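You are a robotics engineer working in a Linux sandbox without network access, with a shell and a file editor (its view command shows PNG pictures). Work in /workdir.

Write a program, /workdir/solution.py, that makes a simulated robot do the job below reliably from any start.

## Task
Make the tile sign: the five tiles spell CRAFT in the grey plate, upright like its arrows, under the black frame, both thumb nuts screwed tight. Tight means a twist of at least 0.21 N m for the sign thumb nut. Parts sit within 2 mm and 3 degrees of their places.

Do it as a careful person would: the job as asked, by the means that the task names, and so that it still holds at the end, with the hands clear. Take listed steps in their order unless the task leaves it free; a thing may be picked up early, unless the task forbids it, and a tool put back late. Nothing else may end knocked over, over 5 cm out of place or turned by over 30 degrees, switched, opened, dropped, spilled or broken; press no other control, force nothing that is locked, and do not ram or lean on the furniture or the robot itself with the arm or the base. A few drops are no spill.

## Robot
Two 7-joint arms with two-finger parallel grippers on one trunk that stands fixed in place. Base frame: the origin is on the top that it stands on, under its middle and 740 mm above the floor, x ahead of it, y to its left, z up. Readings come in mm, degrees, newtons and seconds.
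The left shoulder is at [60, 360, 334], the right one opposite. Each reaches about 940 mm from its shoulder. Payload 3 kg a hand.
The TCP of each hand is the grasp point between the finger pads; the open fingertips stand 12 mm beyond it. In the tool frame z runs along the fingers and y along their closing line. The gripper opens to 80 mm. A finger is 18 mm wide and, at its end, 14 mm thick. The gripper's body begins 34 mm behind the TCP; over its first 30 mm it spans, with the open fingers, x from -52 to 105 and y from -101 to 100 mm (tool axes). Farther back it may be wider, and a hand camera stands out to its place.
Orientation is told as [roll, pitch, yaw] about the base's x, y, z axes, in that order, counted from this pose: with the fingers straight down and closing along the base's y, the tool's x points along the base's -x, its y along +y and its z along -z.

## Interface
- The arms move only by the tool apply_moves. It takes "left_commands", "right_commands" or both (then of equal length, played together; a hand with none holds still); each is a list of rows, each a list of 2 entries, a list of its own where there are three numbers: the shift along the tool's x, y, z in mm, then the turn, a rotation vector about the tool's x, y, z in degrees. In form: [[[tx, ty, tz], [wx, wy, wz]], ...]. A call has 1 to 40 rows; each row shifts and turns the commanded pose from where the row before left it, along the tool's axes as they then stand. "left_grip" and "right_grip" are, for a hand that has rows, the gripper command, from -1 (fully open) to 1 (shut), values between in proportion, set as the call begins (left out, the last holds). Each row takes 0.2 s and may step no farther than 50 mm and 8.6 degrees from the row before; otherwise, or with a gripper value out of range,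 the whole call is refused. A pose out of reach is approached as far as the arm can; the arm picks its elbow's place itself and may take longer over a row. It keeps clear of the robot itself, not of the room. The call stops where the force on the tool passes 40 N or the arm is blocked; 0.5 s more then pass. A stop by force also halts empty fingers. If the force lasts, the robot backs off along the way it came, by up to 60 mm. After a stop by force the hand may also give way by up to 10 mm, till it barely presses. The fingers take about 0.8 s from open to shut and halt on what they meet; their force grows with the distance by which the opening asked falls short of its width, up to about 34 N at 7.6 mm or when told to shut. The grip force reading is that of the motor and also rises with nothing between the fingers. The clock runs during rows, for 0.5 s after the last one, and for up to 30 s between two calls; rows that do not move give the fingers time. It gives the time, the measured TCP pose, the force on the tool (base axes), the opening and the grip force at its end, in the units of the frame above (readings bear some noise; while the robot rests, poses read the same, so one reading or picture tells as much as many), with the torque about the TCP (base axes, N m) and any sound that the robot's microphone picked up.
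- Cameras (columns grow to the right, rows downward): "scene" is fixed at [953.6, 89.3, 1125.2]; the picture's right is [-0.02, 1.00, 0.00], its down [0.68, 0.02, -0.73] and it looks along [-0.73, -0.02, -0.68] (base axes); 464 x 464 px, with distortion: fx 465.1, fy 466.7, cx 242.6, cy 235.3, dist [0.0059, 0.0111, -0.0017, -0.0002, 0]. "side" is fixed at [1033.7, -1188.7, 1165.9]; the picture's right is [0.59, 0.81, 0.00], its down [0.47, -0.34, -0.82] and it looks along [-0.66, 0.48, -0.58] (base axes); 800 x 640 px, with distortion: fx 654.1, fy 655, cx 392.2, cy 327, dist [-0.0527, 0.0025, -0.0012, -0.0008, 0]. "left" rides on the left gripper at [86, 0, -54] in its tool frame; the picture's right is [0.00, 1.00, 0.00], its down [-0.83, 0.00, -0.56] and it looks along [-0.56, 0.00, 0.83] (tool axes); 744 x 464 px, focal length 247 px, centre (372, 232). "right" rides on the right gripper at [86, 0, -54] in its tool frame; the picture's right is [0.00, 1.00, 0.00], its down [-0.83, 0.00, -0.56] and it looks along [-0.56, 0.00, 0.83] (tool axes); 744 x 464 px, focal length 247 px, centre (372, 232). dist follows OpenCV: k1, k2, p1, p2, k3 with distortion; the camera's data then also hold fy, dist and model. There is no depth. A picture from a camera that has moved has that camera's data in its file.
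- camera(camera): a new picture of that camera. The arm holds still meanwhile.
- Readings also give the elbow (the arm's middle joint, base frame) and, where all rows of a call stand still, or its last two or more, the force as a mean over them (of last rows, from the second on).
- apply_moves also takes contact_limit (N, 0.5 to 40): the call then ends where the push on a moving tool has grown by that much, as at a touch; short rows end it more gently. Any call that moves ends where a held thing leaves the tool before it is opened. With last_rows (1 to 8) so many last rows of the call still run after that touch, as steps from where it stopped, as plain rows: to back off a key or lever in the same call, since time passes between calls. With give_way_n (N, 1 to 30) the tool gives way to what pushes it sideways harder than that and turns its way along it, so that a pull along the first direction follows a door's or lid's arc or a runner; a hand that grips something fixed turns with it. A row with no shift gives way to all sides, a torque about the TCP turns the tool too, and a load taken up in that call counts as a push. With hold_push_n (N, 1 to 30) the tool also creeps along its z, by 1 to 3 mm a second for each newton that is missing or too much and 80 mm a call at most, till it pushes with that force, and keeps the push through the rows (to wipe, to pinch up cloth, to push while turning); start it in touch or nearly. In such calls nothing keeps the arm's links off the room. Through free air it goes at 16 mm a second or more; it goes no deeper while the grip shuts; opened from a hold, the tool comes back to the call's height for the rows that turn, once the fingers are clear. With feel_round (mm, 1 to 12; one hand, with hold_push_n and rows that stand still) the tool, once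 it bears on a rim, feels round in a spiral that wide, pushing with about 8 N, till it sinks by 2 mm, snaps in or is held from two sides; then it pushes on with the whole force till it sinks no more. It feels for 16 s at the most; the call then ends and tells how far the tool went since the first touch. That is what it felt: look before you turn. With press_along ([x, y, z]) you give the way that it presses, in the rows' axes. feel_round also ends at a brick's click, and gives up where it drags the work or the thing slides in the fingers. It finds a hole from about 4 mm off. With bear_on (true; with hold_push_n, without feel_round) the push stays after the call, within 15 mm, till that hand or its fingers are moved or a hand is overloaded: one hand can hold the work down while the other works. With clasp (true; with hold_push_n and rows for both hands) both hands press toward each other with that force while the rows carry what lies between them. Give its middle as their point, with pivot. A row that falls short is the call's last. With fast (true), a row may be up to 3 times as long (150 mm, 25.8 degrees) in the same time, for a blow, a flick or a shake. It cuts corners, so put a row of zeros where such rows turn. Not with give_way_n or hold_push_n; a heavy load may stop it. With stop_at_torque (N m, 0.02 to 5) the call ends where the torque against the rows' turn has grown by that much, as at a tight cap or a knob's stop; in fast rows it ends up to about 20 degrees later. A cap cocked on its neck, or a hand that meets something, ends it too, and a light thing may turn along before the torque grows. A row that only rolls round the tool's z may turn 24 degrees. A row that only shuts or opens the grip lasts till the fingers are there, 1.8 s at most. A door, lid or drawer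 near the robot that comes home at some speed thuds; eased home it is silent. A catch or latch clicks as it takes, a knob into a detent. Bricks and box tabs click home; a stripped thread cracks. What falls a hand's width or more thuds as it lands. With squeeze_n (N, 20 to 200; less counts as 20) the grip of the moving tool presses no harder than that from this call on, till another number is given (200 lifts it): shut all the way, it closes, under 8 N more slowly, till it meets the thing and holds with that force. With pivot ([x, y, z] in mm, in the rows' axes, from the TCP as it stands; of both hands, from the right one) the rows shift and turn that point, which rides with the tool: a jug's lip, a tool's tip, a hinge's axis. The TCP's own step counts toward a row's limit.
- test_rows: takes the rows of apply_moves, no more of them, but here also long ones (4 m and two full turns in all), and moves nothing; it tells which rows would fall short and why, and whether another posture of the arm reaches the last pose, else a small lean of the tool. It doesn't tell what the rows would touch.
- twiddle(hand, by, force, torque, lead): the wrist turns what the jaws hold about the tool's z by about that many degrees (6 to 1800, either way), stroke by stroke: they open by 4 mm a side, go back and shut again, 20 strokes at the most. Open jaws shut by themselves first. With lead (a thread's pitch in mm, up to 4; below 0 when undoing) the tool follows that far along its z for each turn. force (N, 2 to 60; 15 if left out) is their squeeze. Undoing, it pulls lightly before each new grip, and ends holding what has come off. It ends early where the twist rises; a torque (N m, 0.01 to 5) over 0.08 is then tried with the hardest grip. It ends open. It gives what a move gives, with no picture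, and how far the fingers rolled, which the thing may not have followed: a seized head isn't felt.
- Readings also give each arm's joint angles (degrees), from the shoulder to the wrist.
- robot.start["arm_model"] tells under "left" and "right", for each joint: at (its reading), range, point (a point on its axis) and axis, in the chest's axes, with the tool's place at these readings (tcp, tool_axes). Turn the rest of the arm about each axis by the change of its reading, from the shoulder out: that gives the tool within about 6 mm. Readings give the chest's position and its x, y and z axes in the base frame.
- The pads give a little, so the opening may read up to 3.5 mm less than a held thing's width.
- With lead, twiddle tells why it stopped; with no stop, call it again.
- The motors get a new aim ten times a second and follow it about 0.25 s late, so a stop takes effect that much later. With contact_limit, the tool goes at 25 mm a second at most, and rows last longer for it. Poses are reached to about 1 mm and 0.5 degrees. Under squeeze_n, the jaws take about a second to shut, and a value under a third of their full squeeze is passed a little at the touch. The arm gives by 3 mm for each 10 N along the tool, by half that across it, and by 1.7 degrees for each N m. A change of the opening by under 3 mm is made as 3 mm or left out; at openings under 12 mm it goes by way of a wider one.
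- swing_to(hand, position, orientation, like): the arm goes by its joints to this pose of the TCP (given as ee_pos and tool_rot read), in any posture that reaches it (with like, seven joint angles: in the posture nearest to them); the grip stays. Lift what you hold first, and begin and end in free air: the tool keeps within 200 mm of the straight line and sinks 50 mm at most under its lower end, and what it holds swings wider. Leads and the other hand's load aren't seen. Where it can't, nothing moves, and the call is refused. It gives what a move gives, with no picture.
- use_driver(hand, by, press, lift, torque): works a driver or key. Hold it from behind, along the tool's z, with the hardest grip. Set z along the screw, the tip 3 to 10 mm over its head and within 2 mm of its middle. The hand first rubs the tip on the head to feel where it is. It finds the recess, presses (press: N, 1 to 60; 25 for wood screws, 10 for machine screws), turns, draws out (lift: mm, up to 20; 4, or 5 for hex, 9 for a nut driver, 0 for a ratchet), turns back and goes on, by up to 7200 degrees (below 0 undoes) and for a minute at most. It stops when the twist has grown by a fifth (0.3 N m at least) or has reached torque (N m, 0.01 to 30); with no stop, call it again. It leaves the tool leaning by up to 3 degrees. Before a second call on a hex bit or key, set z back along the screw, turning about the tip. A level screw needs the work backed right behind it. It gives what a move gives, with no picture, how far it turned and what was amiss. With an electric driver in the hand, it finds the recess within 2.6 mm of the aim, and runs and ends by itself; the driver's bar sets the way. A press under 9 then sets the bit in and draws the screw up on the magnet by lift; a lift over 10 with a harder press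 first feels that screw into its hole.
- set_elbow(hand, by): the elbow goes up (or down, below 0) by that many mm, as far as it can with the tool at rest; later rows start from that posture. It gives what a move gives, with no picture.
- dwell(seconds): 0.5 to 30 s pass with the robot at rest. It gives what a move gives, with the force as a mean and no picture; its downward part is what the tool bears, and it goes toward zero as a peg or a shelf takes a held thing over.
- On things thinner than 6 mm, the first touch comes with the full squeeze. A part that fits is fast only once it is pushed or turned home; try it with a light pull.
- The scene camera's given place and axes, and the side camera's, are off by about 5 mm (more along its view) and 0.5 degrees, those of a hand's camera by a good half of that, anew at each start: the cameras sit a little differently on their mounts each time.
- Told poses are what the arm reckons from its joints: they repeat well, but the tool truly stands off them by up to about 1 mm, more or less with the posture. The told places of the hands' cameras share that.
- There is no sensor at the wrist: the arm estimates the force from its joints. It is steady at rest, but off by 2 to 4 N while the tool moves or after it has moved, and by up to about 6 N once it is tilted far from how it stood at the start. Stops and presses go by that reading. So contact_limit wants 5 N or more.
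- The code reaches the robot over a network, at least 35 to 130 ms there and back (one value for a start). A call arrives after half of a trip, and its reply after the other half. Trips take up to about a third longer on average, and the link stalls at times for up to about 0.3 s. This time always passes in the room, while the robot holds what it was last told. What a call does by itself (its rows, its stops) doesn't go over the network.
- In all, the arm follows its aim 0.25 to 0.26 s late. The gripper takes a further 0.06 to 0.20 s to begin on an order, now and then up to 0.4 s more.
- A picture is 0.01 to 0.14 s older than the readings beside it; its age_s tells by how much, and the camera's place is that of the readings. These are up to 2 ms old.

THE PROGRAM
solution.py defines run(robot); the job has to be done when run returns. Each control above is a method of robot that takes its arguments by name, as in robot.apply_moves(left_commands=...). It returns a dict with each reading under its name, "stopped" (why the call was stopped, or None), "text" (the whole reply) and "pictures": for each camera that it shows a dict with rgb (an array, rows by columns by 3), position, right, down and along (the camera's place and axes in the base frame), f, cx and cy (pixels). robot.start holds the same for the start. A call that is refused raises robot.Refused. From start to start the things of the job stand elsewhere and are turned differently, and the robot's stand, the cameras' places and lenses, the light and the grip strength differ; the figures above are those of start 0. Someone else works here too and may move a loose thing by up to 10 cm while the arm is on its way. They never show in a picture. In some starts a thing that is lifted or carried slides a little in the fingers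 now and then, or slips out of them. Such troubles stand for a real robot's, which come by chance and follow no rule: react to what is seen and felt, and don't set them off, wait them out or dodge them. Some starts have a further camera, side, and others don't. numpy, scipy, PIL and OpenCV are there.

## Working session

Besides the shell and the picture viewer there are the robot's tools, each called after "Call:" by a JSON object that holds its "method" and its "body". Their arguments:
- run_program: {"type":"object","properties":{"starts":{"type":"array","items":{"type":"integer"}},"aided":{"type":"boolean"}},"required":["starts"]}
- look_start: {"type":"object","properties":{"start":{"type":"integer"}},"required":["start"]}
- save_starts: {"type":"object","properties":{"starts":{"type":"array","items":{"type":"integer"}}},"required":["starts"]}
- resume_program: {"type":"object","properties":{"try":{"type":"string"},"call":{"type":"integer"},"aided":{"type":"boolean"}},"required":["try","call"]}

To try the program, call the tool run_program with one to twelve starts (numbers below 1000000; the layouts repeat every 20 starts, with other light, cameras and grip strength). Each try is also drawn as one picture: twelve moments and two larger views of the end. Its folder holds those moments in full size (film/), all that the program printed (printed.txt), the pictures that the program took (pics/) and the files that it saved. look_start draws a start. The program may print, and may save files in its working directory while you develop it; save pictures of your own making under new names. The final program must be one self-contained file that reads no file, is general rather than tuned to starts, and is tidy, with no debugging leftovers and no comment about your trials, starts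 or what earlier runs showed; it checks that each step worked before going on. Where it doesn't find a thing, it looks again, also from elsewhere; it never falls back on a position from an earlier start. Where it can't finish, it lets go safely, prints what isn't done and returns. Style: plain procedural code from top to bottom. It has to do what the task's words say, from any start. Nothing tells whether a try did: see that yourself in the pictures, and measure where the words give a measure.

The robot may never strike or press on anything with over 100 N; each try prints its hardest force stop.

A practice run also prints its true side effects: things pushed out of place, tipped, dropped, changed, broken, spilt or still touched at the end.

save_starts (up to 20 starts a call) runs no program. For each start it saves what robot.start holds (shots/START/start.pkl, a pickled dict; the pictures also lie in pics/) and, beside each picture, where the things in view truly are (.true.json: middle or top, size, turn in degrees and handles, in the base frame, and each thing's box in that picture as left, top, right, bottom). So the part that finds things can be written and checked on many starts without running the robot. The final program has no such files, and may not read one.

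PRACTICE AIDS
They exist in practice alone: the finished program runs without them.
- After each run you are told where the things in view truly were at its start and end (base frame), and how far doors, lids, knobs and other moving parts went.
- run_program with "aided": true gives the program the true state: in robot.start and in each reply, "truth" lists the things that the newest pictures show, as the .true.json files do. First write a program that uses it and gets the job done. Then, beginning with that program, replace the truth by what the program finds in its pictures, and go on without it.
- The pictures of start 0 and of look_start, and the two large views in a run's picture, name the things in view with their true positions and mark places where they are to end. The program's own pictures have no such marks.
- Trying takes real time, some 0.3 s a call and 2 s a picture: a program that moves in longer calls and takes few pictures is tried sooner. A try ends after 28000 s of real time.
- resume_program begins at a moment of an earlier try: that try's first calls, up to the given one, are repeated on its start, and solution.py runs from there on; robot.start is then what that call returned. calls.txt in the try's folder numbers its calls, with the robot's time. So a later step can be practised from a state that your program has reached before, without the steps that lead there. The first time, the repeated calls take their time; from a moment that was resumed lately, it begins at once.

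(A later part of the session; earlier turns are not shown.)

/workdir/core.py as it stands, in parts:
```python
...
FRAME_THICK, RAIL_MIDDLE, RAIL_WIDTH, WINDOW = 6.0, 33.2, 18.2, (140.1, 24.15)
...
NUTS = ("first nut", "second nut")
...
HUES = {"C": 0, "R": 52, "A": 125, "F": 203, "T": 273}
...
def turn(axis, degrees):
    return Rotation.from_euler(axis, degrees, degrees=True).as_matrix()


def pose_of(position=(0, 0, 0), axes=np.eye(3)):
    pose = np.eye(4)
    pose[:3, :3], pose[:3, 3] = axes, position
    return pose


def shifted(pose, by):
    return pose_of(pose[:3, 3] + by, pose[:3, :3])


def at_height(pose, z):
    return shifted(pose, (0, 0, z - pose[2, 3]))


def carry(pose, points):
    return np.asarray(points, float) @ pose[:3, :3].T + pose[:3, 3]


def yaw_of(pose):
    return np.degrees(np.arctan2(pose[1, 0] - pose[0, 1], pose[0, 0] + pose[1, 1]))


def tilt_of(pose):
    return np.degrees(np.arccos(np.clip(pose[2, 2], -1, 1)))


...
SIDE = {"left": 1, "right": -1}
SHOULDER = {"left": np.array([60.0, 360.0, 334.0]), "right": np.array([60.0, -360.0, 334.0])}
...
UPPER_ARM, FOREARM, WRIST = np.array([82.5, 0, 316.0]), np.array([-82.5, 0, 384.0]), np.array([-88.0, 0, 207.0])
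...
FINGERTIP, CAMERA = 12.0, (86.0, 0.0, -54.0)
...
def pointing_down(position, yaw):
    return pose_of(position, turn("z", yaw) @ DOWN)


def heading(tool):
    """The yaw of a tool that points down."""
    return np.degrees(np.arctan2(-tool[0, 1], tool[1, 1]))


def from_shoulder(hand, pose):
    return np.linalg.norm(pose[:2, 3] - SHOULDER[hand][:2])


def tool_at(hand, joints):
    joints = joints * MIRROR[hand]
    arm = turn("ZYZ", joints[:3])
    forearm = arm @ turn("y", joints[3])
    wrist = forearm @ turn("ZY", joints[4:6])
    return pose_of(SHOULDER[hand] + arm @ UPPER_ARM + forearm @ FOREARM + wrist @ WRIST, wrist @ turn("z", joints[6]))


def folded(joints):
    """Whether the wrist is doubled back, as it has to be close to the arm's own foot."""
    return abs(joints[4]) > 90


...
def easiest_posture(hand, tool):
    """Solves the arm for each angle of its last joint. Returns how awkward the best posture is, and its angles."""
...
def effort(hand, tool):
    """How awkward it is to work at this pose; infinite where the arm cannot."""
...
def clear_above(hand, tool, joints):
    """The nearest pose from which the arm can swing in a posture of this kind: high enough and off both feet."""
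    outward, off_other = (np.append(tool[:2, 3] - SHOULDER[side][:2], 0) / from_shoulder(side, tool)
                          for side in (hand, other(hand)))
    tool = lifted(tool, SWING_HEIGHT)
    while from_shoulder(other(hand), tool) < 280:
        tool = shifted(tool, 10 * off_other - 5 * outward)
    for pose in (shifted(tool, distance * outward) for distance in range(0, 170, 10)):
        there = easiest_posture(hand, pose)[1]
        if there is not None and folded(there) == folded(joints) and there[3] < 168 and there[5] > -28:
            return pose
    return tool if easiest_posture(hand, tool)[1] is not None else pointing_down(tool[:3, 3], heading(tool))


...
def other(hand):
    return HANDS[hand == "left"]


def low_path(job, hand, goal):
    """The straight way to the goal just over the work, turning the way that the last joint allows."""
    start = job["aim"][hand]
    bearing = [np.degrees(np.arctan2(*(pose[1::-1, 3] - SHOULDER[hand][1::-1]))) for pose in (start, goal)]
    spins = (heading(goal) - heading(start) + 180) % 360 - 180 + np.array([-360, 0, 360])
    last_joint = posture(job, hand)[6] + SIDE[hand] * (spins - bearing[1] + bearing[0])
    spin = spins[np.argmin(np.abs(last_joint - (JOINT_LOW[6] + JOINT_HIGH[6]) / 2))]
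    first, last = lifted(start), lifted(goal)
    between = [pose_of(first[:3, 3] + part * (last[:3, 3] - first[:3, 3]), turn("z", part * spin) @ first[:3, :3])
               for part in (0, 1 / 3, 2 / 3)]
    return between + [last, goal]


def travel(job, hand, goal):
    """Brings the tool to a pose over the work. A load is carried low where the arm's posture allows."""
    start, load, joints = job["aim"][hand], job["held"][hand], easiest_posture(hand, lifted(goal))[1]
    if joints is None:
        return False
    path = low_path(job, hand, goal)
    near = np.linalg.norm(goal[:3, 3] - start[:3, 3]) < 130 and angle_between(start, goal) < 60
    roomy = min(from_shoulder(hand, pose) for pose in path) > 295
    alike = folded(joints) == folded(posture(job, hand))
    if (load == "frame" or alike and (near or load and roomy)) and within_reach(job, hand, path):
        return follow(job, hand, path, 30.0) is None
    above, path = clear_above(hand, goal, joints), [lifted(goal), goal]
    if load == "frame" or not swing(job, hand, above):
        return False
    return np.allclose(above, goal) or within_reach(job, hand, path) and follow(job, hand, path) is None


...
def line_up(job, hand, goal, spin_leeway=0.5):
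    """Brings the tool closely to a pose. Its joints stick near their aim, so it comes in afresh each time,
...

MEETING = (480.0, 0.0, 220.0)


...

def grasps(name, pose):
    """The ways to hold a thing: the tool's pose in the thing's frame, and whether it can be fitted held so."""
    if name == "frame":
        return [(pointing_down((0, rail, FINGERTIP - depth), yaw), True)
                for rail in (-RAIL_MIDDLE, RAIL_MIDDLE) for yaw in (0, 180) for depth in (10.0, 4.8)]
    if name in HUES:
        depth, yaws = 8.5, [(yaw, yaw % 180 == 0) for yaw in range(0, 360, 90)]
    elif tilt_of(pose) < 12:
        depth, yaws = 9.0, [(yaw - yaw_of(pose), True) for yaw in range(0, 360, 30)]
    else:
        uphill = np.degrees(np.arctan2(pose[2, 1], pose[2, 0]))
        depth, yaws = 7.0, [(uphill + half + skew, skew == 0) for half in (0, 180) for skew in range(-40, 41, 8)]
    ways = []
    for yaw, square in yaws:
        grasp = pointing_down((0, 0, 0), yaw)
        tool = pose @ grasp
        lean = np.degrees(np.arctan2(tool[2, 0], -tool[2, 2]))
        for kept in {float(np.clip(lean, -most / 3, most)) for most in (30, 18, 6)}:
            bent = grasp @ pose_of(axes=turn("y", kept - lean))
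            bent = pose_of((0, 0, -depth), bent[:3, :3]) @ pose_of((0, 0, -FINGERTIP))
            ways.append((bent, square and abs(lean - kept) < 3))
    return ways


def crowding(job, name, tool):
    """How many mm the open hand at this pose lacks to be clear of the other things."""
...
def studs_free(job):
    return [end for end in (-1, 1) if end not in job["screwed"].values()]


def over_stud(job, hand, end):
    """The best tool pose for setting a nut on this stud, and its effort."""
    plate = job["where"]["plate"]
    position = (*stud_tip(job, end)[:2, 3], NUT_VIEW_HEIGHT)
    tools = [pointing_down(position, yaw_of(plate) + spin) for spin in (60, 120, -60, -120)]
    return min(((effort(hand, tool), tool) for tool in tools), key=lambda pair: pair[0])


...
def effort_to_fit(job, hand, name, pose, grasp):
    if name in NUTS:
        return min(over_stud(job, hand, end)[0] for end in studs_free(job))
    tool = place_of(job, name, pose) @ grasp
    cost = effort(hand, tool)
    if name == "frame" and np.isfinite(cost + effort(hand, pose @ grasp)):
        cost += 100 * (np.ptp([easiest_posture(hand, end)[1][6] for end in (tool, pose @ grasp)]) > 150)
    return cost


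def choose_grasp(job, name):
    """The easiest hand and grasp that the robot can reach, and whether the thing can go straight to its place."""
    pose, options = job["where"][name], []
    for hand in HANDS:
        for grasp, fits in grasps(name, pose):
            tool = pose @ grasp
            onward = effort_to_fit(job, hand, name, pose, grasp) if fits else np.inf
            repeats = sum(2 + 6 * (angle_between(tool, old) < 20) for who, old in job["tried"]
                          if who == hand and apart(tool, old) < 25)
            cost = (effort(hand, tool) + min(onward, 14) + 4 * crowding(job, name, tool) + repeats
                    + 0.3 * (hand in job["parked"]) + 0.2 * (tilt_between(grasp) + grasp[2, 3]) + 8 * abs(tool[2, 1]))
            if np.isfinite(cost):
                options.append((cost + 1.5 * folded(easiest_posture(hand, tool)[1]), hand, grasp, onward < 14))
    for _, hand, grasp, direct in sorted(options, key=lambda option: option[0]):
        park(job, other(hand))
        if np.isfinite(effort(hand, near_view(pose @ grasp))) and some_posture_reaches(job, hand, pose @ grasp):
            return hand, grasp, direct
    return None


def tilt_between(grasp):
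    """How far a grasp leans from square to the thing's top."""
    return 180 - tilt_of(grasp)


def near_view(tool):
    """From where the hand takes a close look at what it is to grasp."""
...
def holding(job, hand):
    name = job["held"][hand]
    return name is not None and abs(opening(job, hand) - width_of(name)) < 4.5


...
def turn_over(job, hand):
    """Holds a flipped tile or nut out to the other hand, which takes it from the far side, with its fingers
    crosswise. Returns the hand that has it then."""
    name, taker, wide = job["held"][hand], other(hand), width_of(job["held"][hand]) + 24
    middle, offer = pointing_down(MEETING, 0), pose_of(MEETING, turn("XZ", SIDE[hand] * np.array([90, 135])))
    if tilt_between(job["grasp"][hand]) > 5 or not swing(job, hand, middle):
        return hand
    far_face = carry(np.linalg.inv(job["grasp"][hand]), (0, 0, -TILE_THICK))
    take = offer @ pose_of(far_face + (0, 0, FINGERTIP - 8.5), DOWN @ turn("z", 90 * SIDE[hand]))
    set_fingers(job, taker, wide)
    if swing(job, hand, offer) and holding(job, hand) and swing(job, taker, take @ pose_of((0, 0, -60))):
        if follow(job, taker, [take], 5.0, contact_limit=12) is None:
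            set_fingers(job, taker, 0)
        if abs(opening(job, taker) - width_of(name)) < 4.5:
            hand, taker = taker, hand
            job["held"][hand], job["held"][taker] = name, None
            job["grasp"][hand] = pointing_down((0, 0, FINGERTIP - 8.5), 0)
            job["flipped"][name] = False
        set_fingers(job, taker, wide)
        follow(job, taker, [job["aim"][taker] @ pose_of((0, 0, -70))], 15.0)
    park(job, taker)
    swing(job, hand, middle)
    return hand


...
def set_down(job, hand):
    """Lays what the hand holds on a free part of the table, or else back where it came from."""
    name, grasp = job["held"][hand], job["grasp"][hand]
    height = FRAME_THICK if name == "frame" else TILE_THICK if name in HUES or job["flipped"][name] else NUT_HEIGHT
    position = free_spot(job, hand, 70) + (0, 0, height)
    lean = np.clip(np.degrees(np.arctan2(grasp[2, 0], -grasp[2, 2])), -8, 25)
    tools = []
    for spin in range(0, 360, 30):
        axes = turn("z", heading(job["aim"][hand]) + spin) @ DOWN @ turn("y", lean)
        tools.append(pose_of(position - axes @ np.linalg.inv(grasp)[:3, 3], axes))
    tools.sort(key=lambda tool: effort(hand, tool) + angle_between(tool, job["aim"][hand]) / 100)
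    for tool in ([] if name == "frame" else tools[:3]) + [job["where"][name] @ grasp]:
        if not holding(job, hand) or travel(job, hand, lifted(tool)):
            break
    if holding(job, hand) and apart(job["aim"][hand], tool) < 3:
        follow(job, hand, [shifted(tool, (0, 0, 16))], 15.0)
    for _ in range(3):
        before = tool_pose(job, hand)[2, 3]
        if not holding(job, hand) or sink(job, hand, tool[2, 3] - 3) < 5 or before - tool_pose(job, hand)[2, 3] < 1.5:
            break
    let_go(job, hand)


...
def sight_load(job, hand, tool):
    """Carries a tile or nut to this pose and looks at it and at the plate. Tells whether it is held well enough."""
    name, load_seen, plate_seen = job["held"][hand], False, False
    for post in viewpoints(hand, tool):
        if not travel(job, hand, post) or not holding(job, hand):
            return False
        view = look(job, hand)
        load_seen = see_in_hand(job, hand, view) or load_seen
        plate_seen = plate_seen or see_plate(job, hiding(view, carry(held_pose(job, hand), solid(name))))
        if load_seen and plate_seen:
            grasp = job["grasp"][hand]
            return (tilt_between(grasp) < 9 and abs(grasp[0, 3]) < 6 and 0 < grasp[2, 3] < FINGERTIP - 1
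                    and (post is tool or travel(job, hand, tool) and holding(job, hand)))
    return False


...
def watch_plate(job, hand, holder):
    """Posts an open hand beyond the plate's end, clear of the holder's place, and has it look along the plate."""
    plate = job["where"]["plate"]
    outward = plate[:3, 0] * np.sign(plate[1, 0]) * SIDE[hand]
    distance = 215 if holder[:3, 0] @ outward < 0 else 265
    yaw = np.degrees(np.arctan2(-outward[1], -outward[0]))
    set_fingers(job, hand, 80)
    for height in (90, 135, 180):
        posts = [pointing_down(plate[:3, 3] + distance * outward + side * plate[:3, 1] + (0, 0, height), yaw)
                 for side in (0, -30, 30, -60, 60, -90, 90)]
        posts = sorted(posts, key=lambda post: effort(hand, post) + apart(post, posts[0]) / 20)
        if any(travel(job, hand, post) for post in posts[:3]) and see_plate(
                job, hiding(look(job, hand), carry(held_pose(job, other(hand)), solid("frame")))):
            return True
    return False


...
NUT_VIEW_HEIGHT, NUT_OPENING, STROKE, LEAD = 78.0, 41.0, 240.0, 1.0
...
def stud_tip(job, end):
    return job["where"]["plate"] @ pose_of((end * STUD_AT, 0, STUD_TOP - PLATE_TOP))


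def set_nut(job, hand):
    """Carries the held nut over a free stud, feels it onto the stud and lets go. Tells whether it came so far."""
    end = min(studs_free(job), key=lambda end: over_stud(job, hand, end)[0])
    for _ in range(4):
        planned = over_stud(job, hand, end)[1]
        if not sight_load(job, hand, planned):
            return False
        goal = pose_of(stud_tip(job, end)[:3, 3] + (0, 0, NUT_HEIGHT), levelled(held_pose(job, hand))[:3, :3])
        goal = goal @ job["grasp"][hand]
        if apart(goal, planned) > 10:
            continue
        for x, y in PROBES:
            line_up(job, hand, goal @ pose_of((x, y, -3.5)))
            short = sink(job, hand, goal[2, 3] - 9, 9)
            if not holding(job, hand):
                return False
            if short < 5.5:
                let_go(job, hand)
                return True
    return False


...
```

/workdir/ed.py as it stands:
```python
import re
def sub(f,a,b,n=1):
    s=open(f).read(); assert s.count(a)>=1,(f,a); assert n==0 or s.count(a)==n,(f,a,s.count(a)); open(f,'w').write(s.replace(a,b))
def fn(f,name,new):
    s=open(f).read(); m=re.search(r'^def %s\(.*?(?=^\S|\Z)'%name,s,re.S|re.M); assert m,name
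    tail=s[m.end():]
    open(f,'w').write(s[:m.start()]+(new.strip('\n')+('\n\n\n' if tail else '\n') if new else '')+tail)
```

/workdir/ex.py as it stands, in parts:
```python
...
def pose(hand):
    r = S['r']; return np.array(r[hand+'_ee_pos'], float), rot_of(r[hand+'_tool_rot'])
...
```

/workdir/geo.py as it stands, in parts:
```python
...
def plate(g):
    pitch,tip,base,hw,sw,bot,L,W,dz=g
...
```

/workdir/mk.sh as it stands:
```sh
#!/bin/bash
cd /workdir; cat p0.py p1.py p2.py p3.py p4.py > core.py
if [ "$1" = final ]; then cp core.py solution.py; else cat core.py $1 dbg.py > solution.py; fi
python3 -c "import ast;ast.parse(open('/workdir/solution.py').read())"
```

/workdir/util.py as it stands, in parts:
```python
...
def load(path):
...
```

```bash
cd /workdir && python3 - <<'E'
import glob,re
# all events in which a held thing left the fingers
for d in sorted(glob.glob('runs/03[0-9]_*')+glob.glob('runs/04[0-6]_*')):
    try: L=open(d+'/printed.txt').read().split('\n')
    except: continue
    name=None
    for i,l in enumerate(L):
        m=re.search(r'>pick_up\s+(.*)',l)
        if m: name=m[1].strip()
        if 'STOP' in l and ('left the' in l or 'slip' in l or 'leaves' in l or 'lost' in l or 'held' in l):
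            print(d[5:],name,re.sub(r' q \[.*STOP',' STOP',l.strip())[:170])
E
```

```text
033_start20 A #104 163s l apply T[399.4 32.1 138.5|-105.1 t0.2] w0.0 STOP stopped in row 23 (left hand): the held thing left the tool; the commanded pose is now the measured one heard:
033_start20 A #140 213s l apply T[455.2 20.0 65.9|-20.8 t0.1] w36.5 STOP stopped in row 8 (left hand): the held thing left the tool; the commanded pose is now the measured one
033_start20 A #194 288s l apply T[406.6 31.3 65.9|-106.6 t0.1] w0.0 STOP stopped in row 5 (left hand): the held thing left the tool; the commanded pose is now the measured one
035_start22 A #108 144s l apply T[342.6 242.5 65.9|-41.5 t0.4] w0.0 STOP stopped in row 9 (left hand): the held thing left the tool; the commanded pose is now the measured one
035_start23 first nut #217 296s r apply T[257.3 229.0 71.2|133.4 t0.0] w0.0 STOP stopped in row 6 (right hand): the held thing left the tool; the commanded pose is now the measured one
035_start27 C #37 79s r apply T[312.1 251.9 66.6|20.4 t0.4] w0.0 STOP stopped in row 6 (right hand): the held thing left the tool; the commanded pose is now the measured one
036_start121 A #110 158s r swing T[449.2 -111.0 155.0|55.1 t10.9] w3.1 STOP stopped (right hand): the held thing left the tool; the commanded pose is now the measured one heard: thud
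036_start129 F #124 168s l apply T[303.6 397.0 135.3|-99.8 t0.2] w27.7 STOP stopped in row 3 (left hand): the held thing left the tool; the commanded pose is now the measured one
036_start129 second nut #321 464s r apply T[444.6 -247.6 66.2|-42.6 t21.4] w0.0 STOP stopped in row 10 (right hand): the held thing left the tool; the commanded pose is now the measured one
036_start135 A #85 134s l apply T[239.3 -68.3 33.7|-82.0 t1.5] w0.0 STOP stopped in row 5 (left hand): the held thing left the tool; the commanded pose is now the measured one
036_start135 F #128 176s r apply T[233.3 -12.6 65.8|97.8 t0.1] w0.0 STOP stopped in row 3 (right hand): the held thing left the tool; the commanded pose is now the measured one
039_start162 T #141 188s l apply T[348.2 171.2 65.8|-92.7 t0.1] w0.0 STOP stopped in row 8 (left hand): the held thing left the tool; the commanded pose is now the measured one
039_start162 second nut #291 411s l apply T[300.3 -226.9 126.7|-120.1 t0.1] w0.0 STOP stopped in row 5 (left hand): the held thing left the tool; the commanded pose is now the measured one
039_start198 second nut #377 516s r apply T[479.4 195.0 66.7|112.6 t7.2] w0.0 STOP stopped in row 14 (right hand): the held thing left the tool; the commanded pose is now the measured one
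042_start302 A #99 135s l apply T[384.8 348.1 65.8|-14.2 t0.2] w0.0 STOP stopped in row 4 (left hand): the held thing left the tool; the commanded pose is now the measured one
044_start313 R #83 134s l apply T[384.2 -21.1 65.8|-87.4 t0.2] w0.0 STOP stopped in row 8 (left hand): the held thing left the tool; the commanded pose is now the measured one
044_start316 R #62 104s l apply T[406.8 -71.5 66.0|-84.1 t0.1] w0.0 STOP stopped in row 11 (left hand): the held thing left the tool; the commanded pose is now the measured one
044_start317 R #61 99s r apply T[382.9 -15.4 65.7|93.8 t0.4] w11.8 STOP stopped in row 9 (right hand): the held thing left the tool; the commanded pose is now the measured one
044_start318 R #85 161s r apply T[271.7 112.7 65.5|95.8 t0.0] w0.0 STOP stopped in row 6 (right hand): the held thing left the tool; the commanded pose is now the measured one
044_start318 second nut #355 522s r apply T[451.1 167.2 68.0|101.3 t0.2] w0.0 STOP stopped in row 4 (right hand): the held thing left the tool; the commanded pose is now the measured one
044_start319 C #56 98s r apply T[469.0 124.9 66.3|10.5 t0.3] w0.0 STOP stopped in row 4 (right hand): the held thing left the tool; the commanded pose is now the measured one
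```

```bash
cd /workdir && cat > /tmp/lean.py <<'E'
import sys; sys.path.insert(0,'/workdir')
from core import *
np.set_printoptions(suppress=True,precision=0,linewidth=200)
for hand,p in (('left',(312,401)),('left',(304,434)),('left',(264,328)),('right',(257,-349)),('right',(225,-322)),('left',(244,404)),('left',(281,295)),('right',(291,-377)),('right',(260,-273))):
  print(hand,p,'r',np.hypot(p[0]-60,abs(p[1])-360).round(), 'other', np.hypot(p[0]-60,abs(p[1])+360).round())
  for h in (hand,other(hand)):
   for lean in (0,12,18,24,30):
    best=[]
    for yaw in range(0,360,30):
        g=pointing_down((0,0,0),yaw)@pose_of(axes=turn('y',lean))
        t=pose_of((*p,23-9),g[:3,:3])@pose_of((0,0,-FINGERTIP))
        e=effort(h,t)
        if np.isfinite(e):
            q=easiest_posture(h,t)[1]
            if not folded(q): best.append((round(e,1),yaw,q,np.degrees(np.arctan2(t[2,0],-t[2,2]))))
    best.sort(key=lambda b:b[0])
    if best: print('   ',h,lean,best[0],len(best))
E
python3 /tmp/lean.py; python3 - <<'E'
import glob,re
for run in ('039','044'):
  for d in sorted(glob.glob(f'/workdir/runs/{run}_*')):
    L=open(d+'/printed.txt').read().split('\n')
    for i,l in enumerate(L):
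        if '>set_down' in l:
            j=i
            while '>pick_up' not in L[j]: j-=1
            if 'nut' in L[j]:
                k=i+1; mv=[]
                while not L[k].strip().startswith('set_down'):
                    m=re.search(r'#\d+ (\d+)s (\w) (\w+) T\[(\S+) (\S+) (\S+)\|(\S+) t(\S+)\] w(\S+) q \[(.*?)\]',L[k])
                    if m: mv.append('%s(%s,%s,%s t%s w%s)'%(m[3][:2],m[4],m[5],m[6],m[8],m[9]))
                    k+=1
                print(d[-12:],L[j].strip(),' '.join(mv[:6]))
E
```

```text
left (312, 401) r 255.0 other 802.0
    left 12 (np.float64(3.9), 0, array([-44.,  12.,  24., 169., -37.,  15.,  18.]), np.float64(12.0)) 4
    left 18 (np.float64(2.2), 30, array([-10.,  11.,   1., 167.,  18.,  20.,   3.]), np.float64(18.0)) 5
    left 24 (np.float64(0.8), 0, array([  0.,  12.,  -7., 163.,  -3.,  29.,  -4.]), np.float64(24.0)) 6
    left 30 (np.float64(0.7), 0, array([  1.,  15.,  -8., 158.,  -2.,  37.,  -4.]), np.float64(29.999999999999996)) 6
    right 12 (np.float64(2.3), 240, array([  73.,   65.,   -2.,   64.,   -1.,   39., -166.]), np.float64(12.0)) 5
    right 18 (np.float64(2.3), 240, array([  75.,   63.,   -4.,   71.,   -2.,   28., -165.]), np.float64(18.0)) 5
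    right 24 (np.float64(2.3), 240, array([  77.,   62.,   -6.,   77.,   -2.,   18., -164.]), np.float64(24.0)) 5
    right 30 (np.float64(2.3), 240, array([  79.,   62.,   -9.,   81.,   -1.,    9., -162.]), np.float64(29.999999999999996)) 5
left (304, 434) r 255.0 other 831.0
    left 12 (np.float64(3.9), 0, array([-47.,  12.,  21., 169., -39.,  15.,  14.]), np.float64(12.0)) 4
    left 18 (np.float64(2.1), 0, array([ -0.,  11., -14., 167.,  -5.,  20.,  -9.]), np.float64(18.0)) 5
    left 24 (np.float64(0.9), 0, array([ -1.,  12., -12., 163.,  -6.,  28.,  -8.]), np.float64(24.0)) 6
    left 30 (np.float64(0.8), 0, array([  0.,  15., -12., 159.,  -5.,  36.,  -8.]), np.float64(29.999999999999996)) 6
    right 18 (np.float64(3.4), 240, array([  75.,   70.,   -3.,   57.,   -2.,   35., -164.]), np.float64(18.0)) 3
    right 24 (np.float64(2.5), 240, array([  77.,   68.,   -6.,   65.,   -2.,   25., -162.]), np.float64(24.0)) 4
    right 30 (np.float64(2.5), 240, array([  80.,   67.,  -10.,   70.,   -1.,   15., -160.]), np.float64(29.999999999999996)) 4
left (264, 328) r 206.0 other 718.0
    left 24 (np.float64(3.9), 0, array([ 66.,  16., -47., 169.,  39.,  30., -21.]), np.float64(24.0)) 2
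    left 30 (np.float64(2.6), 0, array([ -1.,  11.,   7., 167.,   3.,  32.,   3.]), np.float64(29.999999999999996)) 4
    right 0 (np.float64(1.9), 30, array([73., 54.,  0., 82., -0., 44., 44.]), np.float64(0.0)) 12
    right 12 (np.float64(2.0), 0, array([61., 57., 14., 77., -0., 51., 69.]), np.float64(12.0)) 12
    right 18 (np.float64(2.1), 0, array([57., 60., 17., 74.,  2., 55., 66.]), np.float64(18.0)) 12
    right 24 (np.float64(2.1), 330, array([47., 58., 28., 86.,  1., 38., 92.]), np.float64(24.0)) 10
    right 30 (np.float64(2.2), 330, array([41., 61., 34., 86.,  0., 38., 88.]), np.float64(29.999999999999996)) 8
right (257, -349) r 197.0 other 736.0
    right 30 (np.float64(3.3), 0, array([ -2.,  11.,   4., 168.,   1.,  31.,   2.]), np.float64(29.999999999999996)) 3
    left 0 (np.float64(2.0), 150, array([  74.,   57.,    1.,   76.,   -1.,   47., -135.]), np.float64(0.0)) 11
    left 12 (np.float64(2.1), 150, array([  84.,   54.,  -11.,   85.,   -1.,   33., -130.]), np.float64(12.0)) 12
    left 18 (np.float64(2.2), 0, array([59., 64., 18., 66.,  1., 58., 68.]), np.float64(18.0)) 10
    left 24 (np.float64(2.2), 30, array([49., 61., 28., 80.,  0., 40., 93.]), np.float64(24.0)) 8
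    left 30 (np.float64(2.3), 30, array([43., 64., 34., 81., -0., 40., 90.]), np.float64(29.999999999999996)) 8
right (225, -322) r 169.0 other 702.0
    left 0 (np.float64(1.8), 180, array([  76.,   51.,    0.,   87.,   -0.,   41., -104.]), np.float64(0.0)) 12
    left 12 (np.float64(2.0), 330, array([67., 57., 10., 76., -0., 56., 44.]), np.float64(12.0)) 12
    left 18 (np.float64(2.1), 330, array([64., 61., 13., 69.,  1., 64., 42.]), np.float64(18.0)) 12
    left 24 (np.float64(2.5), 330, array([61., 66., 18., 61., -1., 73., 42.]), np.float64(24.0)) 10
    left 30 (np.float64(2.1), 30, array([42., 59., 35., 92.,  2., 33., 90.]), np.float64(29.999999999999996)) 9
left (244, 404) r 189.0 other 786.0
    left 30 (np.float64(3.6), 0, array([-12.,  10.,   1., 170., -11.,  30.,   0.]), np.float64(29.999999999999996)) 2
    right 0 (np.float64(4.5), 150, array([ 76.,  71.,   0.,  50.,  -0.,  59., -74.]), np.float64(0.0)) 11
    right 12 (np.float64(2.4), 210, array([  85.,   64.,  -10.,   66.,   -0.,   42., -129.]), np.float64(12.000000000000002)) 5
    right 18 (np.float64(2.5), 210, array([  90.,   63.,  -16.,   71.,   -0.,   36., -126.]), np.float64(18.0)) 6
    right 24 (np.float64(2.6), 210, array([  94.,   63.,  -21.,   75.,   -2.,   30., -122.]), np.float64(24.0)) 6
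    right 30 (np.float64(2.7), 210, array([ 101.,   65.,  -29.,   78.,    0.,   24., -118.]), np.float64(29.999999999999993)) 6
left (281, 295) r 230.0 other 691.0
    left 18 (np.float64(4.1), 0, array([ 62.,  13., -37., 169.,  42.,  23., -16.]), np.float64(18.0)) 4
    left 24 (np.float64(1.9), 0, array([  1.,  11.,  12., 167.,   7.,  26.,   6.]), np.float64(24.0)) 4
    left 30 (np.float64(0.9), 0, array([  0.,  13.,  11., 163.,   6.,  34.,   6.]), np.float64(29.999999999999996)) 6
    right 0 (np.float64(1.8), 0, array([71., 50.,  1., 91., -1., 40., 72.]), np.float64(0.0)) 12
    right 12 (np.float64(1.8), 240, array([  75.,   47.,   -3.,  101.,   -1.,   20., -166.]), np.float64(12.0)) 12
    right 18 (np.float64(1.9), 0, array([52., 56., 19., 83.,  0., 51., 64.]), np.float64(18.0)) 12
    right 24 (np.float64(1.9), 240, array([  80.,   47.,   -8.,  108.,   -1.,    2., -164.]), np.float64(24.0)) 12
    right 30 (np.float64(2.0), 240, array([  83.,   48.,  -12.,  111.,   -0.,   -7., -162.]), np.float64(29.999999999999996)) 10
right (291, -377) r 232.0 other 772.0
    right 18 (np.float64(3.9), 0, array([-56.,  14.,  41., 169., -38.,  23.,  22.]), np.float64(18.0)) 3
    right 24 (np.float64(1.9), 330, array([ -3.,  11.,  -2., 167.,  23.,  27.,   2.]), np.float64(24.0)) 4
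    right 30 (np.float64(0.7), 0, array([ -0.,  13.,  -3., 162.,  -2.,  35.,  -2.]), np.float64(29.999999999999996)) 5
    left 0 (np.float64(2.8), 210, array([ 73.,  66.,  -1.,  59.,   1.,  55., -78.]), np.float64(0.0)) 11
    left 12 (np.float64(2.2), 120, array([  75.,   59.,   -2.,   76.,   -2.,   33., -165.]), np.float64(12.0)) 8
    left 18 (np.float64(2.1), 120, array([  78.,   58.,   -6.,   82.,    0.,   23., -165.]), np.float64(18.0)) 6
    left 24 (np.float64(2.2), 120, array([  80.,   57.,   -8.,   87.,    0.,   13., -164.]), np.float64(24.0)) 6
    left 30 (np.float64(2.2), 120, array([  82.,   57.,  -11.,   90.,   -1.,    4., -160.]), np.float64(29.999999999999996)) 6
right (260, -273) r 218.0 other 664.0
    right 18 (np.float64(6.3), 0, array([ 76.,  13., -42., 170.,  52.,  24., -18.]), np.float64(18.0)) 1
    right 24 (np.float64(3.3), 30, array([ 23.,  10.,   1., 169.,  -6.,  25.,   0.]), np.float64(24.0)) 4
    right 30 (np.float64(1.1), 30, array([ 23.,  12.,   2., 165.,  -6.,  33.,   0.]), np.float64(29.999999999999996)) 4
    left 0 (np.float64(1.7), 0, array([73., 46., -1., 98.,  1., 36., 72.]), np.float64(0.0)) 12
    left 12 (np.float64(1.8), 0, array([57., 49., 15., 94.,  0., 43., 68.]), np.float64(12.0)) 12
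    left 18 (np.float64(1.8), 0, array([52., 51., 20., 92.,  2., 47., 64.]), np.float64(18.0)) 12
    left 24 (np.float64(1.9), 0, array([46., 54., 25., 89.,  1., 51., 63.]), np.float64(24.0)) 12
    left 30 (np.float64(1.9), 30, array([ 33.,  56.,  37., 101.,  -0.,  32.,  87.]), np.float64(29.999999999999996)) 12
039_start149 >pick_up  second nut ap(468.1,-203.8,66.0 t8.0 w28.5) ap(468.9,-203.8,35.4 t8.0 w28.5) ap(468.5,-203.6,19.8 t7.9 w28.5) ap(468.5,-203.6,19.7 t7.9 w40.6) ap(462.6,-200.3,66.0 t8.0 w40.6)
039_start158 >pick_up  second nut ap(487.0,189.6,66.2 t8.0 w28.6) ap(486.7,189.7,35.5 t7.9 w28.6) ap(487.4,189.9,22.6 t7.9 w28.6) ap(487.3,190.0,22.6 t7.9 w28.6) ap(487.3,190.0,22.5 t7.9 w40.7) ap(489.6,183.7,66.7 t8.0 w40.7)
039_start162 >pick_up  second nut ap(300.4,-227.2,126.9 t0.1 w11.9) ap(300.0,-226.9,156.6 t0.1 w11.9)
039_start162 >pick_up  second nut ap(529.8,40.4,65.8 t0.3 w29.0) ap(530.1,40.3,34.3 t0.3 w29.0) ap(529.9,40.7,16.9 t0.2 w29.0) ap(529.9,40.7,16.8 t0.2 w40.9) ap(529.3,40.2,66.2 t0.2 w40.9)
039_start169 >pick_up  second nut ap(463.5,-203.4,66.4 t8.0 w28.4) ap(463.5,-203.7,36.4 t8.0 w28.4) ap(462.9,-203.4,20.5 t8.0 w28.4) ap(462.9,-203.4,20.5 t8.0 w40.4) ap(457.6,-200.5,65.8 t8.0 w40.4)
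039_start179 >pick_up  second nut ap(510.9,-175.8,66.2 t6.1 w28.5) ap(511.1,-175.9,35.8 t6.0 w28.5) ap(511.2,-176.8,18.9 t6.1 w28.5) ap(510.8,-176.4,18.9 t6.1 w40.5) ap(515.0,-179.0,66.2 t6.1 w40.5)
039_start198 >pick_up  second nut ap(479.4,195.0,66.7 t7.2 w0.0) ap(479.5,195.0,66.3 t7.2 w12.1) ap(481.5,191.7,97.1 t7.2 w12.1)
039_start198 >pick_up  second nut ap(550.6,-4.8,65.4 t0.1 w28.6) ap(550.1,-4.9,33.9 t0.1 w28.6) ap(550.1,-5.0,17.7 t0.1 w28.6) ap(550.1,-5.0,17.6 t0.1 w40.7) ap(550.1,-4.6,66.6 t0.1 w40.7)
044_start314 >pick_up  second nut ap(274.8,-454.7,135.6 t0.1 w29.2) sw(338.4,-503.6,144.9 t14.9 w29.2) sw(411.3,-513.2,165.1 t24.4 w29.2) sw(474.2,-493.6,183.1 t29.7 w29.2) sw(521.5,-459.1,195.4 t31.9 w29.2) sw(573.5,-375.0,200.9 t30.4 w29.2)
044_start318 >pick_up  second nut ap(491.1,185.7,66.1 t7.9 w29.0) ap(491.9,185.0,37.1 t7.8 w29.0) ap(492.3,185.6,23.8 t7.8 w29.0) ap(492.3,185.3,23.8 t7.8 w29.0) ap(492.2,185.3,23.7 t7.8 w40.9) ap(494.0,179.7,65.3 t7.8 w40.9)
044_start318 >pick_up  second nut ap(450.8,167.3,67.7 t0.2 w11.9) ap(451.1,167.0,98.2 t0.2 w11.9)
044_start318 >pick_up  second nut ap(550.3,-0.1,66.0 t0.3 w28.7) ap(549.6,0.5,34.0 t0.1 w28.7) ap(550.3,-0.1,17.0 t0.1 w28.7) ap(550.2,0.0,16.9 t0.1 w40.6) ap(550.4,-0.2,65.6 t0.1 w40.6)
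044_start319 >pick_up  second nut ap(505.6,-181.5,65.9 t8.2 w28.6) ap(506.9,-182.4,36.4 t8.0 w28.6) ap(506.3,-182.2,20.1 t8.1 w28.4) ap(506.3,-182.3,20.0 t8.1 w40.5) ap(511.1,-187.1,66.6 t8.1 w40.5)
```

```bash
cd /workdir && python3 - <<'E'
from ed import sub, fn
sub('p2.py','''def from_shoulder(hand, pose):''','''def lean_of(tool):
    """How far a tool that points down leans about its closing line; above 0 its camera is raised."""
    return np.degrees(np.arctan2(tool[2, 0], -tool[2, 2]))


def from_shoulder(hand, pose):''')
sub('p2.py','''    roomy = min(from_shoulder(hand, pose) for pose in path) > 295
''','''    roomy = min(from_shoulder(hand, pose @ pose_of((0, 0, -WRIST[2]))) for pose in path) > 295
''')
sub('p4.py','''MEETING = (480.0, 0.0, 220.0)
''','''MEETING, NUT_SLANT = (480.0, 0.0, 220.0), 22.0
''')
fn('p4.py','grasps','''def grasps(name, pose):
    """The ways to hold a thing: the tool's pose in the thing's frame, and whether it can be fitted held so.
    A nut may also be held at a slant, which spares the arm a high swing close to its foot."""
    if name == "frame":
        return [(pointing_down((0, rail, FINGERTIP - depth), yaw), True)
                for rail in (-RAIL_MIDDLE, RAIL_MIDDLE) for yaw in (0, 180) for depth in (10.0, 4.8)]
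    slants = set()
    if name in HUES:
        depth, yaws = 8.5, [(yaw, yaw % 180 == 0) for yaw in range(0, 360, 90)]
    elif tilt_of(pose) < 12:
        depth, yaws, slants = 9.0, [(yaw - yaw_of(pose), True) for yaw in range(0, 360, 30)], {NUT_SLANT}
    else:
        uphill = np.degrees(np.arctan2(pose[2, 1], pose[2, 0]))
        depth, yaws = 7.0, [(uphill + half + skew, skew == 0) for half in (0, 180) for skew in range(-40, 41, 8)]
    ways = []
    for yaw, square in yaws:
        grasp = pointing_down((0, 0, -depth), yaw)
        lean = lean_of(pose @ grasp)
        for bend in {np.clip(lean, -most / 3, most) - lean for most in (30, 18, 6)} | slants:
            bent = grasp @ pose_of(axes=turn("y", bend)) @ pose_of((0, 0, -FINGERTIP))
            ways.append((bent, square and (abs(bend) < 3 or bend in slants)))
    return ways
''')
fn('p4.py','over_stud','''def effort_holding(hand, name, tool):
    """Counts in that a folded wrist takes a high swing, from which a nut that slips may roll far."""
    cost = effort(hand, tool)
    return cost + (6 if name in NUTS else 1.5) * (np.isfinite(cost) and folded(easiest_posture(hand, tool)[1]))


def over_stud(job, hand, end, grasp):
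    """The best tool pose for setting a nut on this stud, and its effort."""
    tools = [at_height(stud_tip(job, end) @ pose_of(axes=turn("z", spin - heading(grasp))) @ grasp, NUT_VIEW_HEIGHT)
             for spin in (60, 120, -60, -120)]
    return min(((effort_holding(hand, NUTS[0], tool), tool) for tool in tools), key=lambda pair: pair[0])
''')
sub('p4.py','''        return min(over_stud(job, hand, end)[0] for end in studs_free(job))''','''        return min(over_stud(job, hand, end, grasp)[0] for end in studs_free(job))''')
sub('p4.py','''            cost = (effort(hand, tool) + min(onward, 14) + 4 * crowding(job, name, tool) + repeats
                    + 0.3 * (hand in job["parked"]) + 0.2 * (tilt_between(grasp) + grasp[2, 3]) + 8 * abs(tool[2, 1]))
            if np.isfinite(cost):
                options.append((cost + 1.5 * folded(easiest_posture(hand, tool)[1]), hand, grasp, onward < 14))
''','''            cost = (effort_holding(hand, name, tool) + min(onward, 14) + 4 * crowding(job, name, tool) + repeats
                    + 0.3 * (hand in job["parked"]) + 0.2 * (abs(lean_of(grasp)) + grasp[2, 3]) + 8 * abs(tool[2, 1]))
            if np.isfinite(cost):
                options.append((cost, hand, grasp, onward < 14))
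''')
sub('p4.py','''def tilt_between(grasp):
    """How far a grasp leans from square to the thing's top."""
    return 180 - tilt_of(grasp)


''','')
sub('p4.py','''if tilt_between(job["grasp"][hand]) > 5 or''','''if abs(lean_of(job["grasp"][hand])) > 5 or''')
sub('p4.py','''    lean = np.clip(np.degrees(np.arctan2(grasp[2, 0], -grasp[2, 2])), -8, 25)
''','''    lean = np.clip(lean_of(grasp), -8, 25)
''')
sub('p4.py','''            grasp = job["grasp"][hand]
            return (tilt_between(grasp) < 9 and abs(grasp[0, 3]) < 6 and 0 < grasp[2, 3] < FINGERTIP - 1
                    and (post is tool or travel(job, hand, tool) and holding(job, hand)))
''','''            grasp = job["grasp"][hand]
            aside, _, deep = carry(np.linalg.inv(grasp), (0, 0, -5))
            return (-9 < lean_of(grasp) < 9 + NUT_SLANT * (name in NUTS) and abs(aside) < 6 and 5 < deep < FINGERTIP + 4
                    and (post is tool or travel(job, hand, tool) and holding(job, hand)))
''')
sub('p4.py','''key=lambda end: over_stud(job, hand, end)[0])
    for _ in range(4):
        planned = over_stud(job, hand, end)[1]
''','''key=lambda end: over_stud(job, hand, end, job["grasp"][hand])[0])
    for _ in range(4):
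        planned = over_stud(job, hand, end, job["grasp"][hand])[1]
''')
sub('p4.py','''            line_up(job, hand, goal @ pose_of((x, y, -3.5)))
''','''            line_up(job, hand, shifted(goal, turn("z", heading(goal)) @ (-x, y, 3.5)))
''')
E
grep -n tilt_between p*.py dbg.py; ./mk.sh; awk 'length>120 {print FILENAME": "FNR": "length}' core.py; ls shots | head -30 | tr '\n' ' '; ls shots/0 shots/0/pics; python3 -c "
import json;print(json.load(open('/workdir/shots/0/pics/000_scene.true.json')))" | cut -c1-900
```

```text
p4_old.py:88:                    + 0.3 * (hand in job["parked"]) + 0.2 * tilt_between(grasp))
p4_old.py:98:def tilt_between(grasp):
p4_old.py:271:            return tilt_between(grasp) < 9 and abs(grasp[0, 3]) < 6 and 0 < grasp[2, 3] < 9.5
0 1 10 11 12 13 14 15 16 17 18 19 2 3 4 5 6 7 8 9 shots/0:
pics
start.pkl

shots/0/pics:
000_left.json
000_left.png
000_left.true.json
000_right.json
000_right.png
000_right.true.json
000_scene.json
000_scene.png
000_scene.true.json
000_side.json
000_side.png
000_side.true.json
{'time_s': 0.0, 'things': [{'name': 'sign plate', 'centre': [345.0, 45.0, 19.0], 'size': [352.0, 85.0, 38.0], 'yaw': 90.0, 'tilt': 0, 'foot_top_z': [0.0, 39.0], 'box': [193, 378, 304, 412]}, {'name': 'purple letter tile', 'centre': [207.0, -268.0, 20.0], 'size': [54.0, 54.0, 10.0], 'yaw': 105.0, 'tilt': 0, 'foot_top_z': [15.0, 25.0], 'box': [115, 332, 136, 353]}, {'name': 'green letter tile', 'centre': [229.0, -355.0, 20.0], 'size': [54.0, 54.0, 10.0], 'yaw': -165.0, 'tilt': 0, 'foot_top_z': [15.0, 25.0], 'box': [82, 338, 102, 359]}, {'name': 'yellow letter tile', 'centre': [294.0, -245.0, 20.0], 'size': [54.0, 54.0, 10.0], 'yaw': 105.0, 'tilt': 0, 'foot_top_z': [15.0, 25.0], 'box': [116, 359, 137, 378]}, {'name': 'red letter tile', 'centre':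 [229.0, 299.0, 20.0], 'size': [54.0, 54.0, 10.0], 'yaw': -6.0, 'tilt': 0, 'foot_top_z': [15.0, 25.0], 'box': [319, 345, 339, 365]}, {'name': 'blue 
```

```bash
cd /workdir && cat > /tmp/cmp.py <<'E'
import sys,glob,pickle,importlib.util,time
import numpy as np
def load(p,n):
    s=importlib.util.spec_from_file_location(n,p); m=importlib.util.module_from_spec(s); s.loader.exec_module(m)
    m.park=lambda *a:None; m.some_posture_reaches=lambda *a:True
    return m
old,new=load('/workdir/bak/core_047.py','o'),load('/workdir/core.py','n')
seen=set()
for d in sorted(glob.glob('/workdir/runs/044_*')+glob.glob('/workdir/runs/039_*')+glob.glob('/workdir/runs/036_*')):
    lay=int(d.split('start')[1])%20
    if lay in seen: continue
    seen.add(lay)
    jobs=[pickle.load(open(f,'rb'))['job'] for f in sorted(glob.glob(d+'/v*.pkl'))[-26:]]
    for name,last in (('first nut','frame'),('second nut','first nut')):
        js=[j for j in jobs if j['done'] and j['done'][-1]==last and name in j['where']]
        if not js: continue
        job=js[0]; job['tried']=[]; job['held']=dict.fromkeys(old.HANDS); job.setdefault('flipped',{})
        out=[]
        for m in (old,new):
            t=time.time(); hand,g,direct=m.choose_grasp(job,name); t=time.time()-t
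            tool=job['where'][name]@g
            q=m.easiest_posture(hand,tool)[1]
            e,goal=min((m.over_stud(job,hand,end,*([g] if m is new else [])) for end in m.studs_free(job)),key=lambda p:p[0])
            q2=m.easiest_posture(hand,goal)[1]
            if q2 is None: out.append('%s none'%hand); continue
            job['aim'][hand]=tool; job['now']={hand+'_joint angles':q}
            path=m.low_path(job,hand,goal)
            room=min(m.from_shoulder(hand,p@m.pose_of((0,0,-207))) for p in path)
            low=room>295 and m.folded(q)==m.folded(q2)
            out.append('%s lean%3.0f fold%d%d dir%d room%3.0f e%.1f %s %.1fs'%(hand[0],new.lean_of(g),m.folded(q),m.folded(q2),direct,room,e,'low  ' if low else 'SWING',t))
        print(lay,name[:3],' || '.join(out),flush=True)
E
python3 /tmp/cmp.py
```

```text
1 fir l lean  0 fold00 dir1 room348 e0.8 low   0.4s || l lean  0 fold00 dir1 room348 e0.8 low   1.0s
1 sec r lean  0 fold00 dir1 room278 e0.8 SWING 0.2s || r lean  0 fold00 dir1 room278 e0.8 SWING 0.6s
6 fir l lean  0 fold00 dir1 room367 e0.8 low   0.4s || l lean  0 fold00 dir1 room367 e0.8 low   1.0s
6 sec l lean  0 fold00 dir1 room647 e1.3 low   0.2s || l lean  0 fold00 dir1 room647 e1.3 low   0.6s
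9 sec l lean  0 fold00 dir1 room386 e0.7 low   0.2s || l lean  0 fold00 dir1 room386 e0.7 low   0.6s
10 fir l lean  0 fold00 dir1 room343 e0.8 low   0.4s || l lean  0 fold00 dir1 room343 e0.8 low   1.0s
10 sec r lean  0 fold00 dir1 room344 e0.9 low   0.2s || r lean  0 fold00 dir1 room344 e0.9 low   0.6s
11 fir l lean  0 fold00 dir1 room315 e0.9 low   0.4s || l lean  0 fold00 dir1 room315 e0.9 low   1.0s
11 sec l lean  0 fold00 dir1 room575 e1.1 low   0.2s || l lean  0 fold00 dir1 room575 e1.1 low   0.5s
12 fir l lean  0 fold00 dir1 room325 e0.7 low   0.6s || l lean  0 fold00 dir1 room325 e0.7 low   1.0s
12 sec l lean  0 fold00 dir1 room514 e1.0 low   0.2s || l lean  0 fold00 dir1 room514 e1.0 low   0.6s
15 fir r lean  0 fold00 dir1 room476 e1.1 low   0.4s || r lean  0 fold00 dir1 room476 e1.1 low   1.0s
15 sec l lean  0 fold00 dir1 room622 e1.4 low   0.2s || l lean  0 fold00 dir1 room622 e1.4 low   0.5s
19 fir l lean  0 fold00 dir1 room341 e0.8 low   0.4s || l lean  0 fold00 dir1 room341 e0.8 low   1.5s
19 sec r lean  0 fold00 dir1 room361 e0.8 low   0.2s || r lean  0 fold00 dir1 room361 e0.8 low   0.8s
3 fir r lean  0 fold00 dir1 room496 e1.1 low   0.3s || r lean  0 fold00 dir1 room496 e1.1 low   1.0s
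3 sec l lean  0 fold00 dir1 room614 e1.4 low   0.2s || l lean  0 fold00 dir1 room614 e1.4 low   0.5s
4 fir l lean  0 fold00 dir1 room305 e1.2 low   0.4s || l lean  0 fold00 dir1 room305 e1.2 low   1.0s
4 sec l lean  0 fold01 dir1 room251 e3.6 SWING 0.2s || l lean 22 fold00 dir1 room329 e1.5 low   0.8s
17 fir l lean  0 fold00 dir1 room355 e1.0 low   0.4s || l lean  0 fold00 dir1 room355 e1.0 low   1.0s
17 sec r lean  0 fold00 dir1 room351 e1.5 low   0.3s || r lean  0 fold00 dir1 room351 e1.5 low   0.7s
18 fir l lean  0 fold00 dir1 room613 e1.4 low   0.3s || l lean  0 fold00 dir1 room613 e1.4 low   0.9s
18 sec r lean  0 fold00 dir1 room504 e1.1 low   0.2s || r lean  0 fold00 dir1 room504 e1.1 low   0.6s
2 fir l lean  0 fold10 dir1 room252 e1.2 SWING 0.4s || l lean 22 fold00 dir1 room313 e1.0 low   1.0s
2 sec r lean  0 fold00 dir1 room587 e1.3 low   0.2s || r lean  0 fold00 dir1 room587 e1.3 low   0.6s
7 fir l lean  0 fold00 dir1 room333 e0.7 low   0.4s || l lean  0 fold00 dir1 room333 e0.7 low   1.0s
7 sec l lean  0 fold00 dir1 room558 e1.1 low   0.2s || l lean  0 fold00 dir1 room558 e1.1 low   0.5s
0 fir l lean  0 fold10 dir1 room254 e1.1 SWING 0.4s || l lean 22 fold00 dir1 room336 e0.7 low   1.2s
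0 sec l lean  0 fold00 dir1 room323 e1.7 low   0.2s || l lean  0 fold00 dir1 room323 e1.7 low   0.6s
13 fir l lean  0 fold00 dir1 room316 e0.8 low   0.4s || l lean  0 fold00 dir1 room316 e0.8 low   1.0s
13 sec l lean  0 fold00 dir1 room530 e1.0 low   0.2s || l lean  0 fold00 dir1 room530 e1.0 low   0.6s
14 fir r lean  0 fold00 dir1 room482 e1.1 low   0.4s || r lean  0 fold00 dir1 room482 e1.1 low   0.9s
14 sec l lean  0 fold00 dir1 room630 e1.4 low   0.2s || l lean  0 fold00 dir1 room630 e1.4 low   0.5s
16 fir r lean  0 fold00 dir1 room409 e0.7 low   0.4s || r lean  0 fold00 dir1 room409 e0.7 low   1.3s
16 sec r lean  0 fold00 dir1 room349 e1.2 low   0.2s || r lean  0 fold00 dir1 room349 e1.2 low   0.6s
```

```bash
cd /workdir && python3 - <<'E'
from ed import sub, fn
sub('p2.py','''def tool_at(hand, joints):''','''def outward(hand, pose):
    return np.append(pose[:2, 3] - SHOULDER[hand][:2], 0) / from_shoulder(hand, pose)


def tool_at(hand, joints):''')
sub('p2.py','''    outward, off_other = (np.append(tool[:2, 3] - SHOULDER[side][:2], 0) / from_shoulder(side, tool)
                          for side in (hand, other(hand)))
''','''    off_own, off_other = outward(hand, tool), outward(other(hand), tool)
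''')
sub('p2.py','''10 * off_other - 5 * outward)''','''10 * off_other - 5 * off_own)''')
sub('p2.py','''shifted(tool, distance * outward) for''','''shifted(tool, distance * off_own) for''')
sub('p2.py','''    """The straight way to the goal just over the work, turning the way that the last joint allows."""''',
'''    """The way to the goal just over the work and round the arm's foot, turning as the last joint allows."""''')
sub('p2.py','''    return between + [last, goal]
''','''    room = min(from_shoulder(hand, first), from_shoulder(hand, last), 330)
    between = [shifted(pose, max(room - from_shoulder(hand, pose), 0) * outward(hand, pose)) for pose in between]
    return between + [last, goal]
''')
sub('p4.py','''    outward = plate[:3, 0] * np.sign(plate[1, 0]) * SIDE[hand]
    distance = 215 if holder[:3, 0] @ outward < 0 else 265
    yaw = np.degrees(np.arctan2(-outward[1], -outward[0]))
''','''    beyond = plate[:3, 0] * np.sign(plate[1, 0]) * SIDE[hand]
    distance = 215 if holder[:3, 0] @ beyond < 0 else 265
    yaw = np.degrees(np.arctan2(-beyond[1], -beyond[0]))
''')
sub('p4.py','''distance * outward + side''','''distance * beyond + side''')
E
./mk.sh; grep -n outward core.py; awk 'length>120 {print FILENAME": "FNR": "length}' core.py; python3 /tmp/cmp.py | grep -n "SWING"
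```

```text
257:    outward = np.cross(tangents, pose[:3, 2])
265:    facing = (edges[:, 6] > 0) & (((camera_of(view)[0] - points) * outward).sum(1) > 0)
382:def outward(hand, pose):
513:    off_own, off_other = outward(hand, tool), outward(other(hand), tool)
579:    between = [shifted(pose, max(room - from_shoulder(hand, pose), 0) * outward(hand, pose)) for pose in between]
2:1 sec r lean  0 fold00 dir1 room278 e0.8 SWING 0.2s || r lean  0 fold00 dir1 room278 e0.8 SWING 0.6s
19:4 sec l lean  0 fold01 dir1 room251 e3.6 SWING 0.2s || l lean 22 fold00 dir1 room329 e1.5 low   0.7s
24:2 fir l lean  0 fold10 dir1 room252 e1.2 SWING 0.4s || l lean 22 fold00 dir1 room333 e1.0 low   1.0s
28:0 fir l lean  0 fold10 dir1 room254 e1.1 SWING 0.4s || l lean 22 fold00 dir1 room336 e0.7 low   1.1s
```

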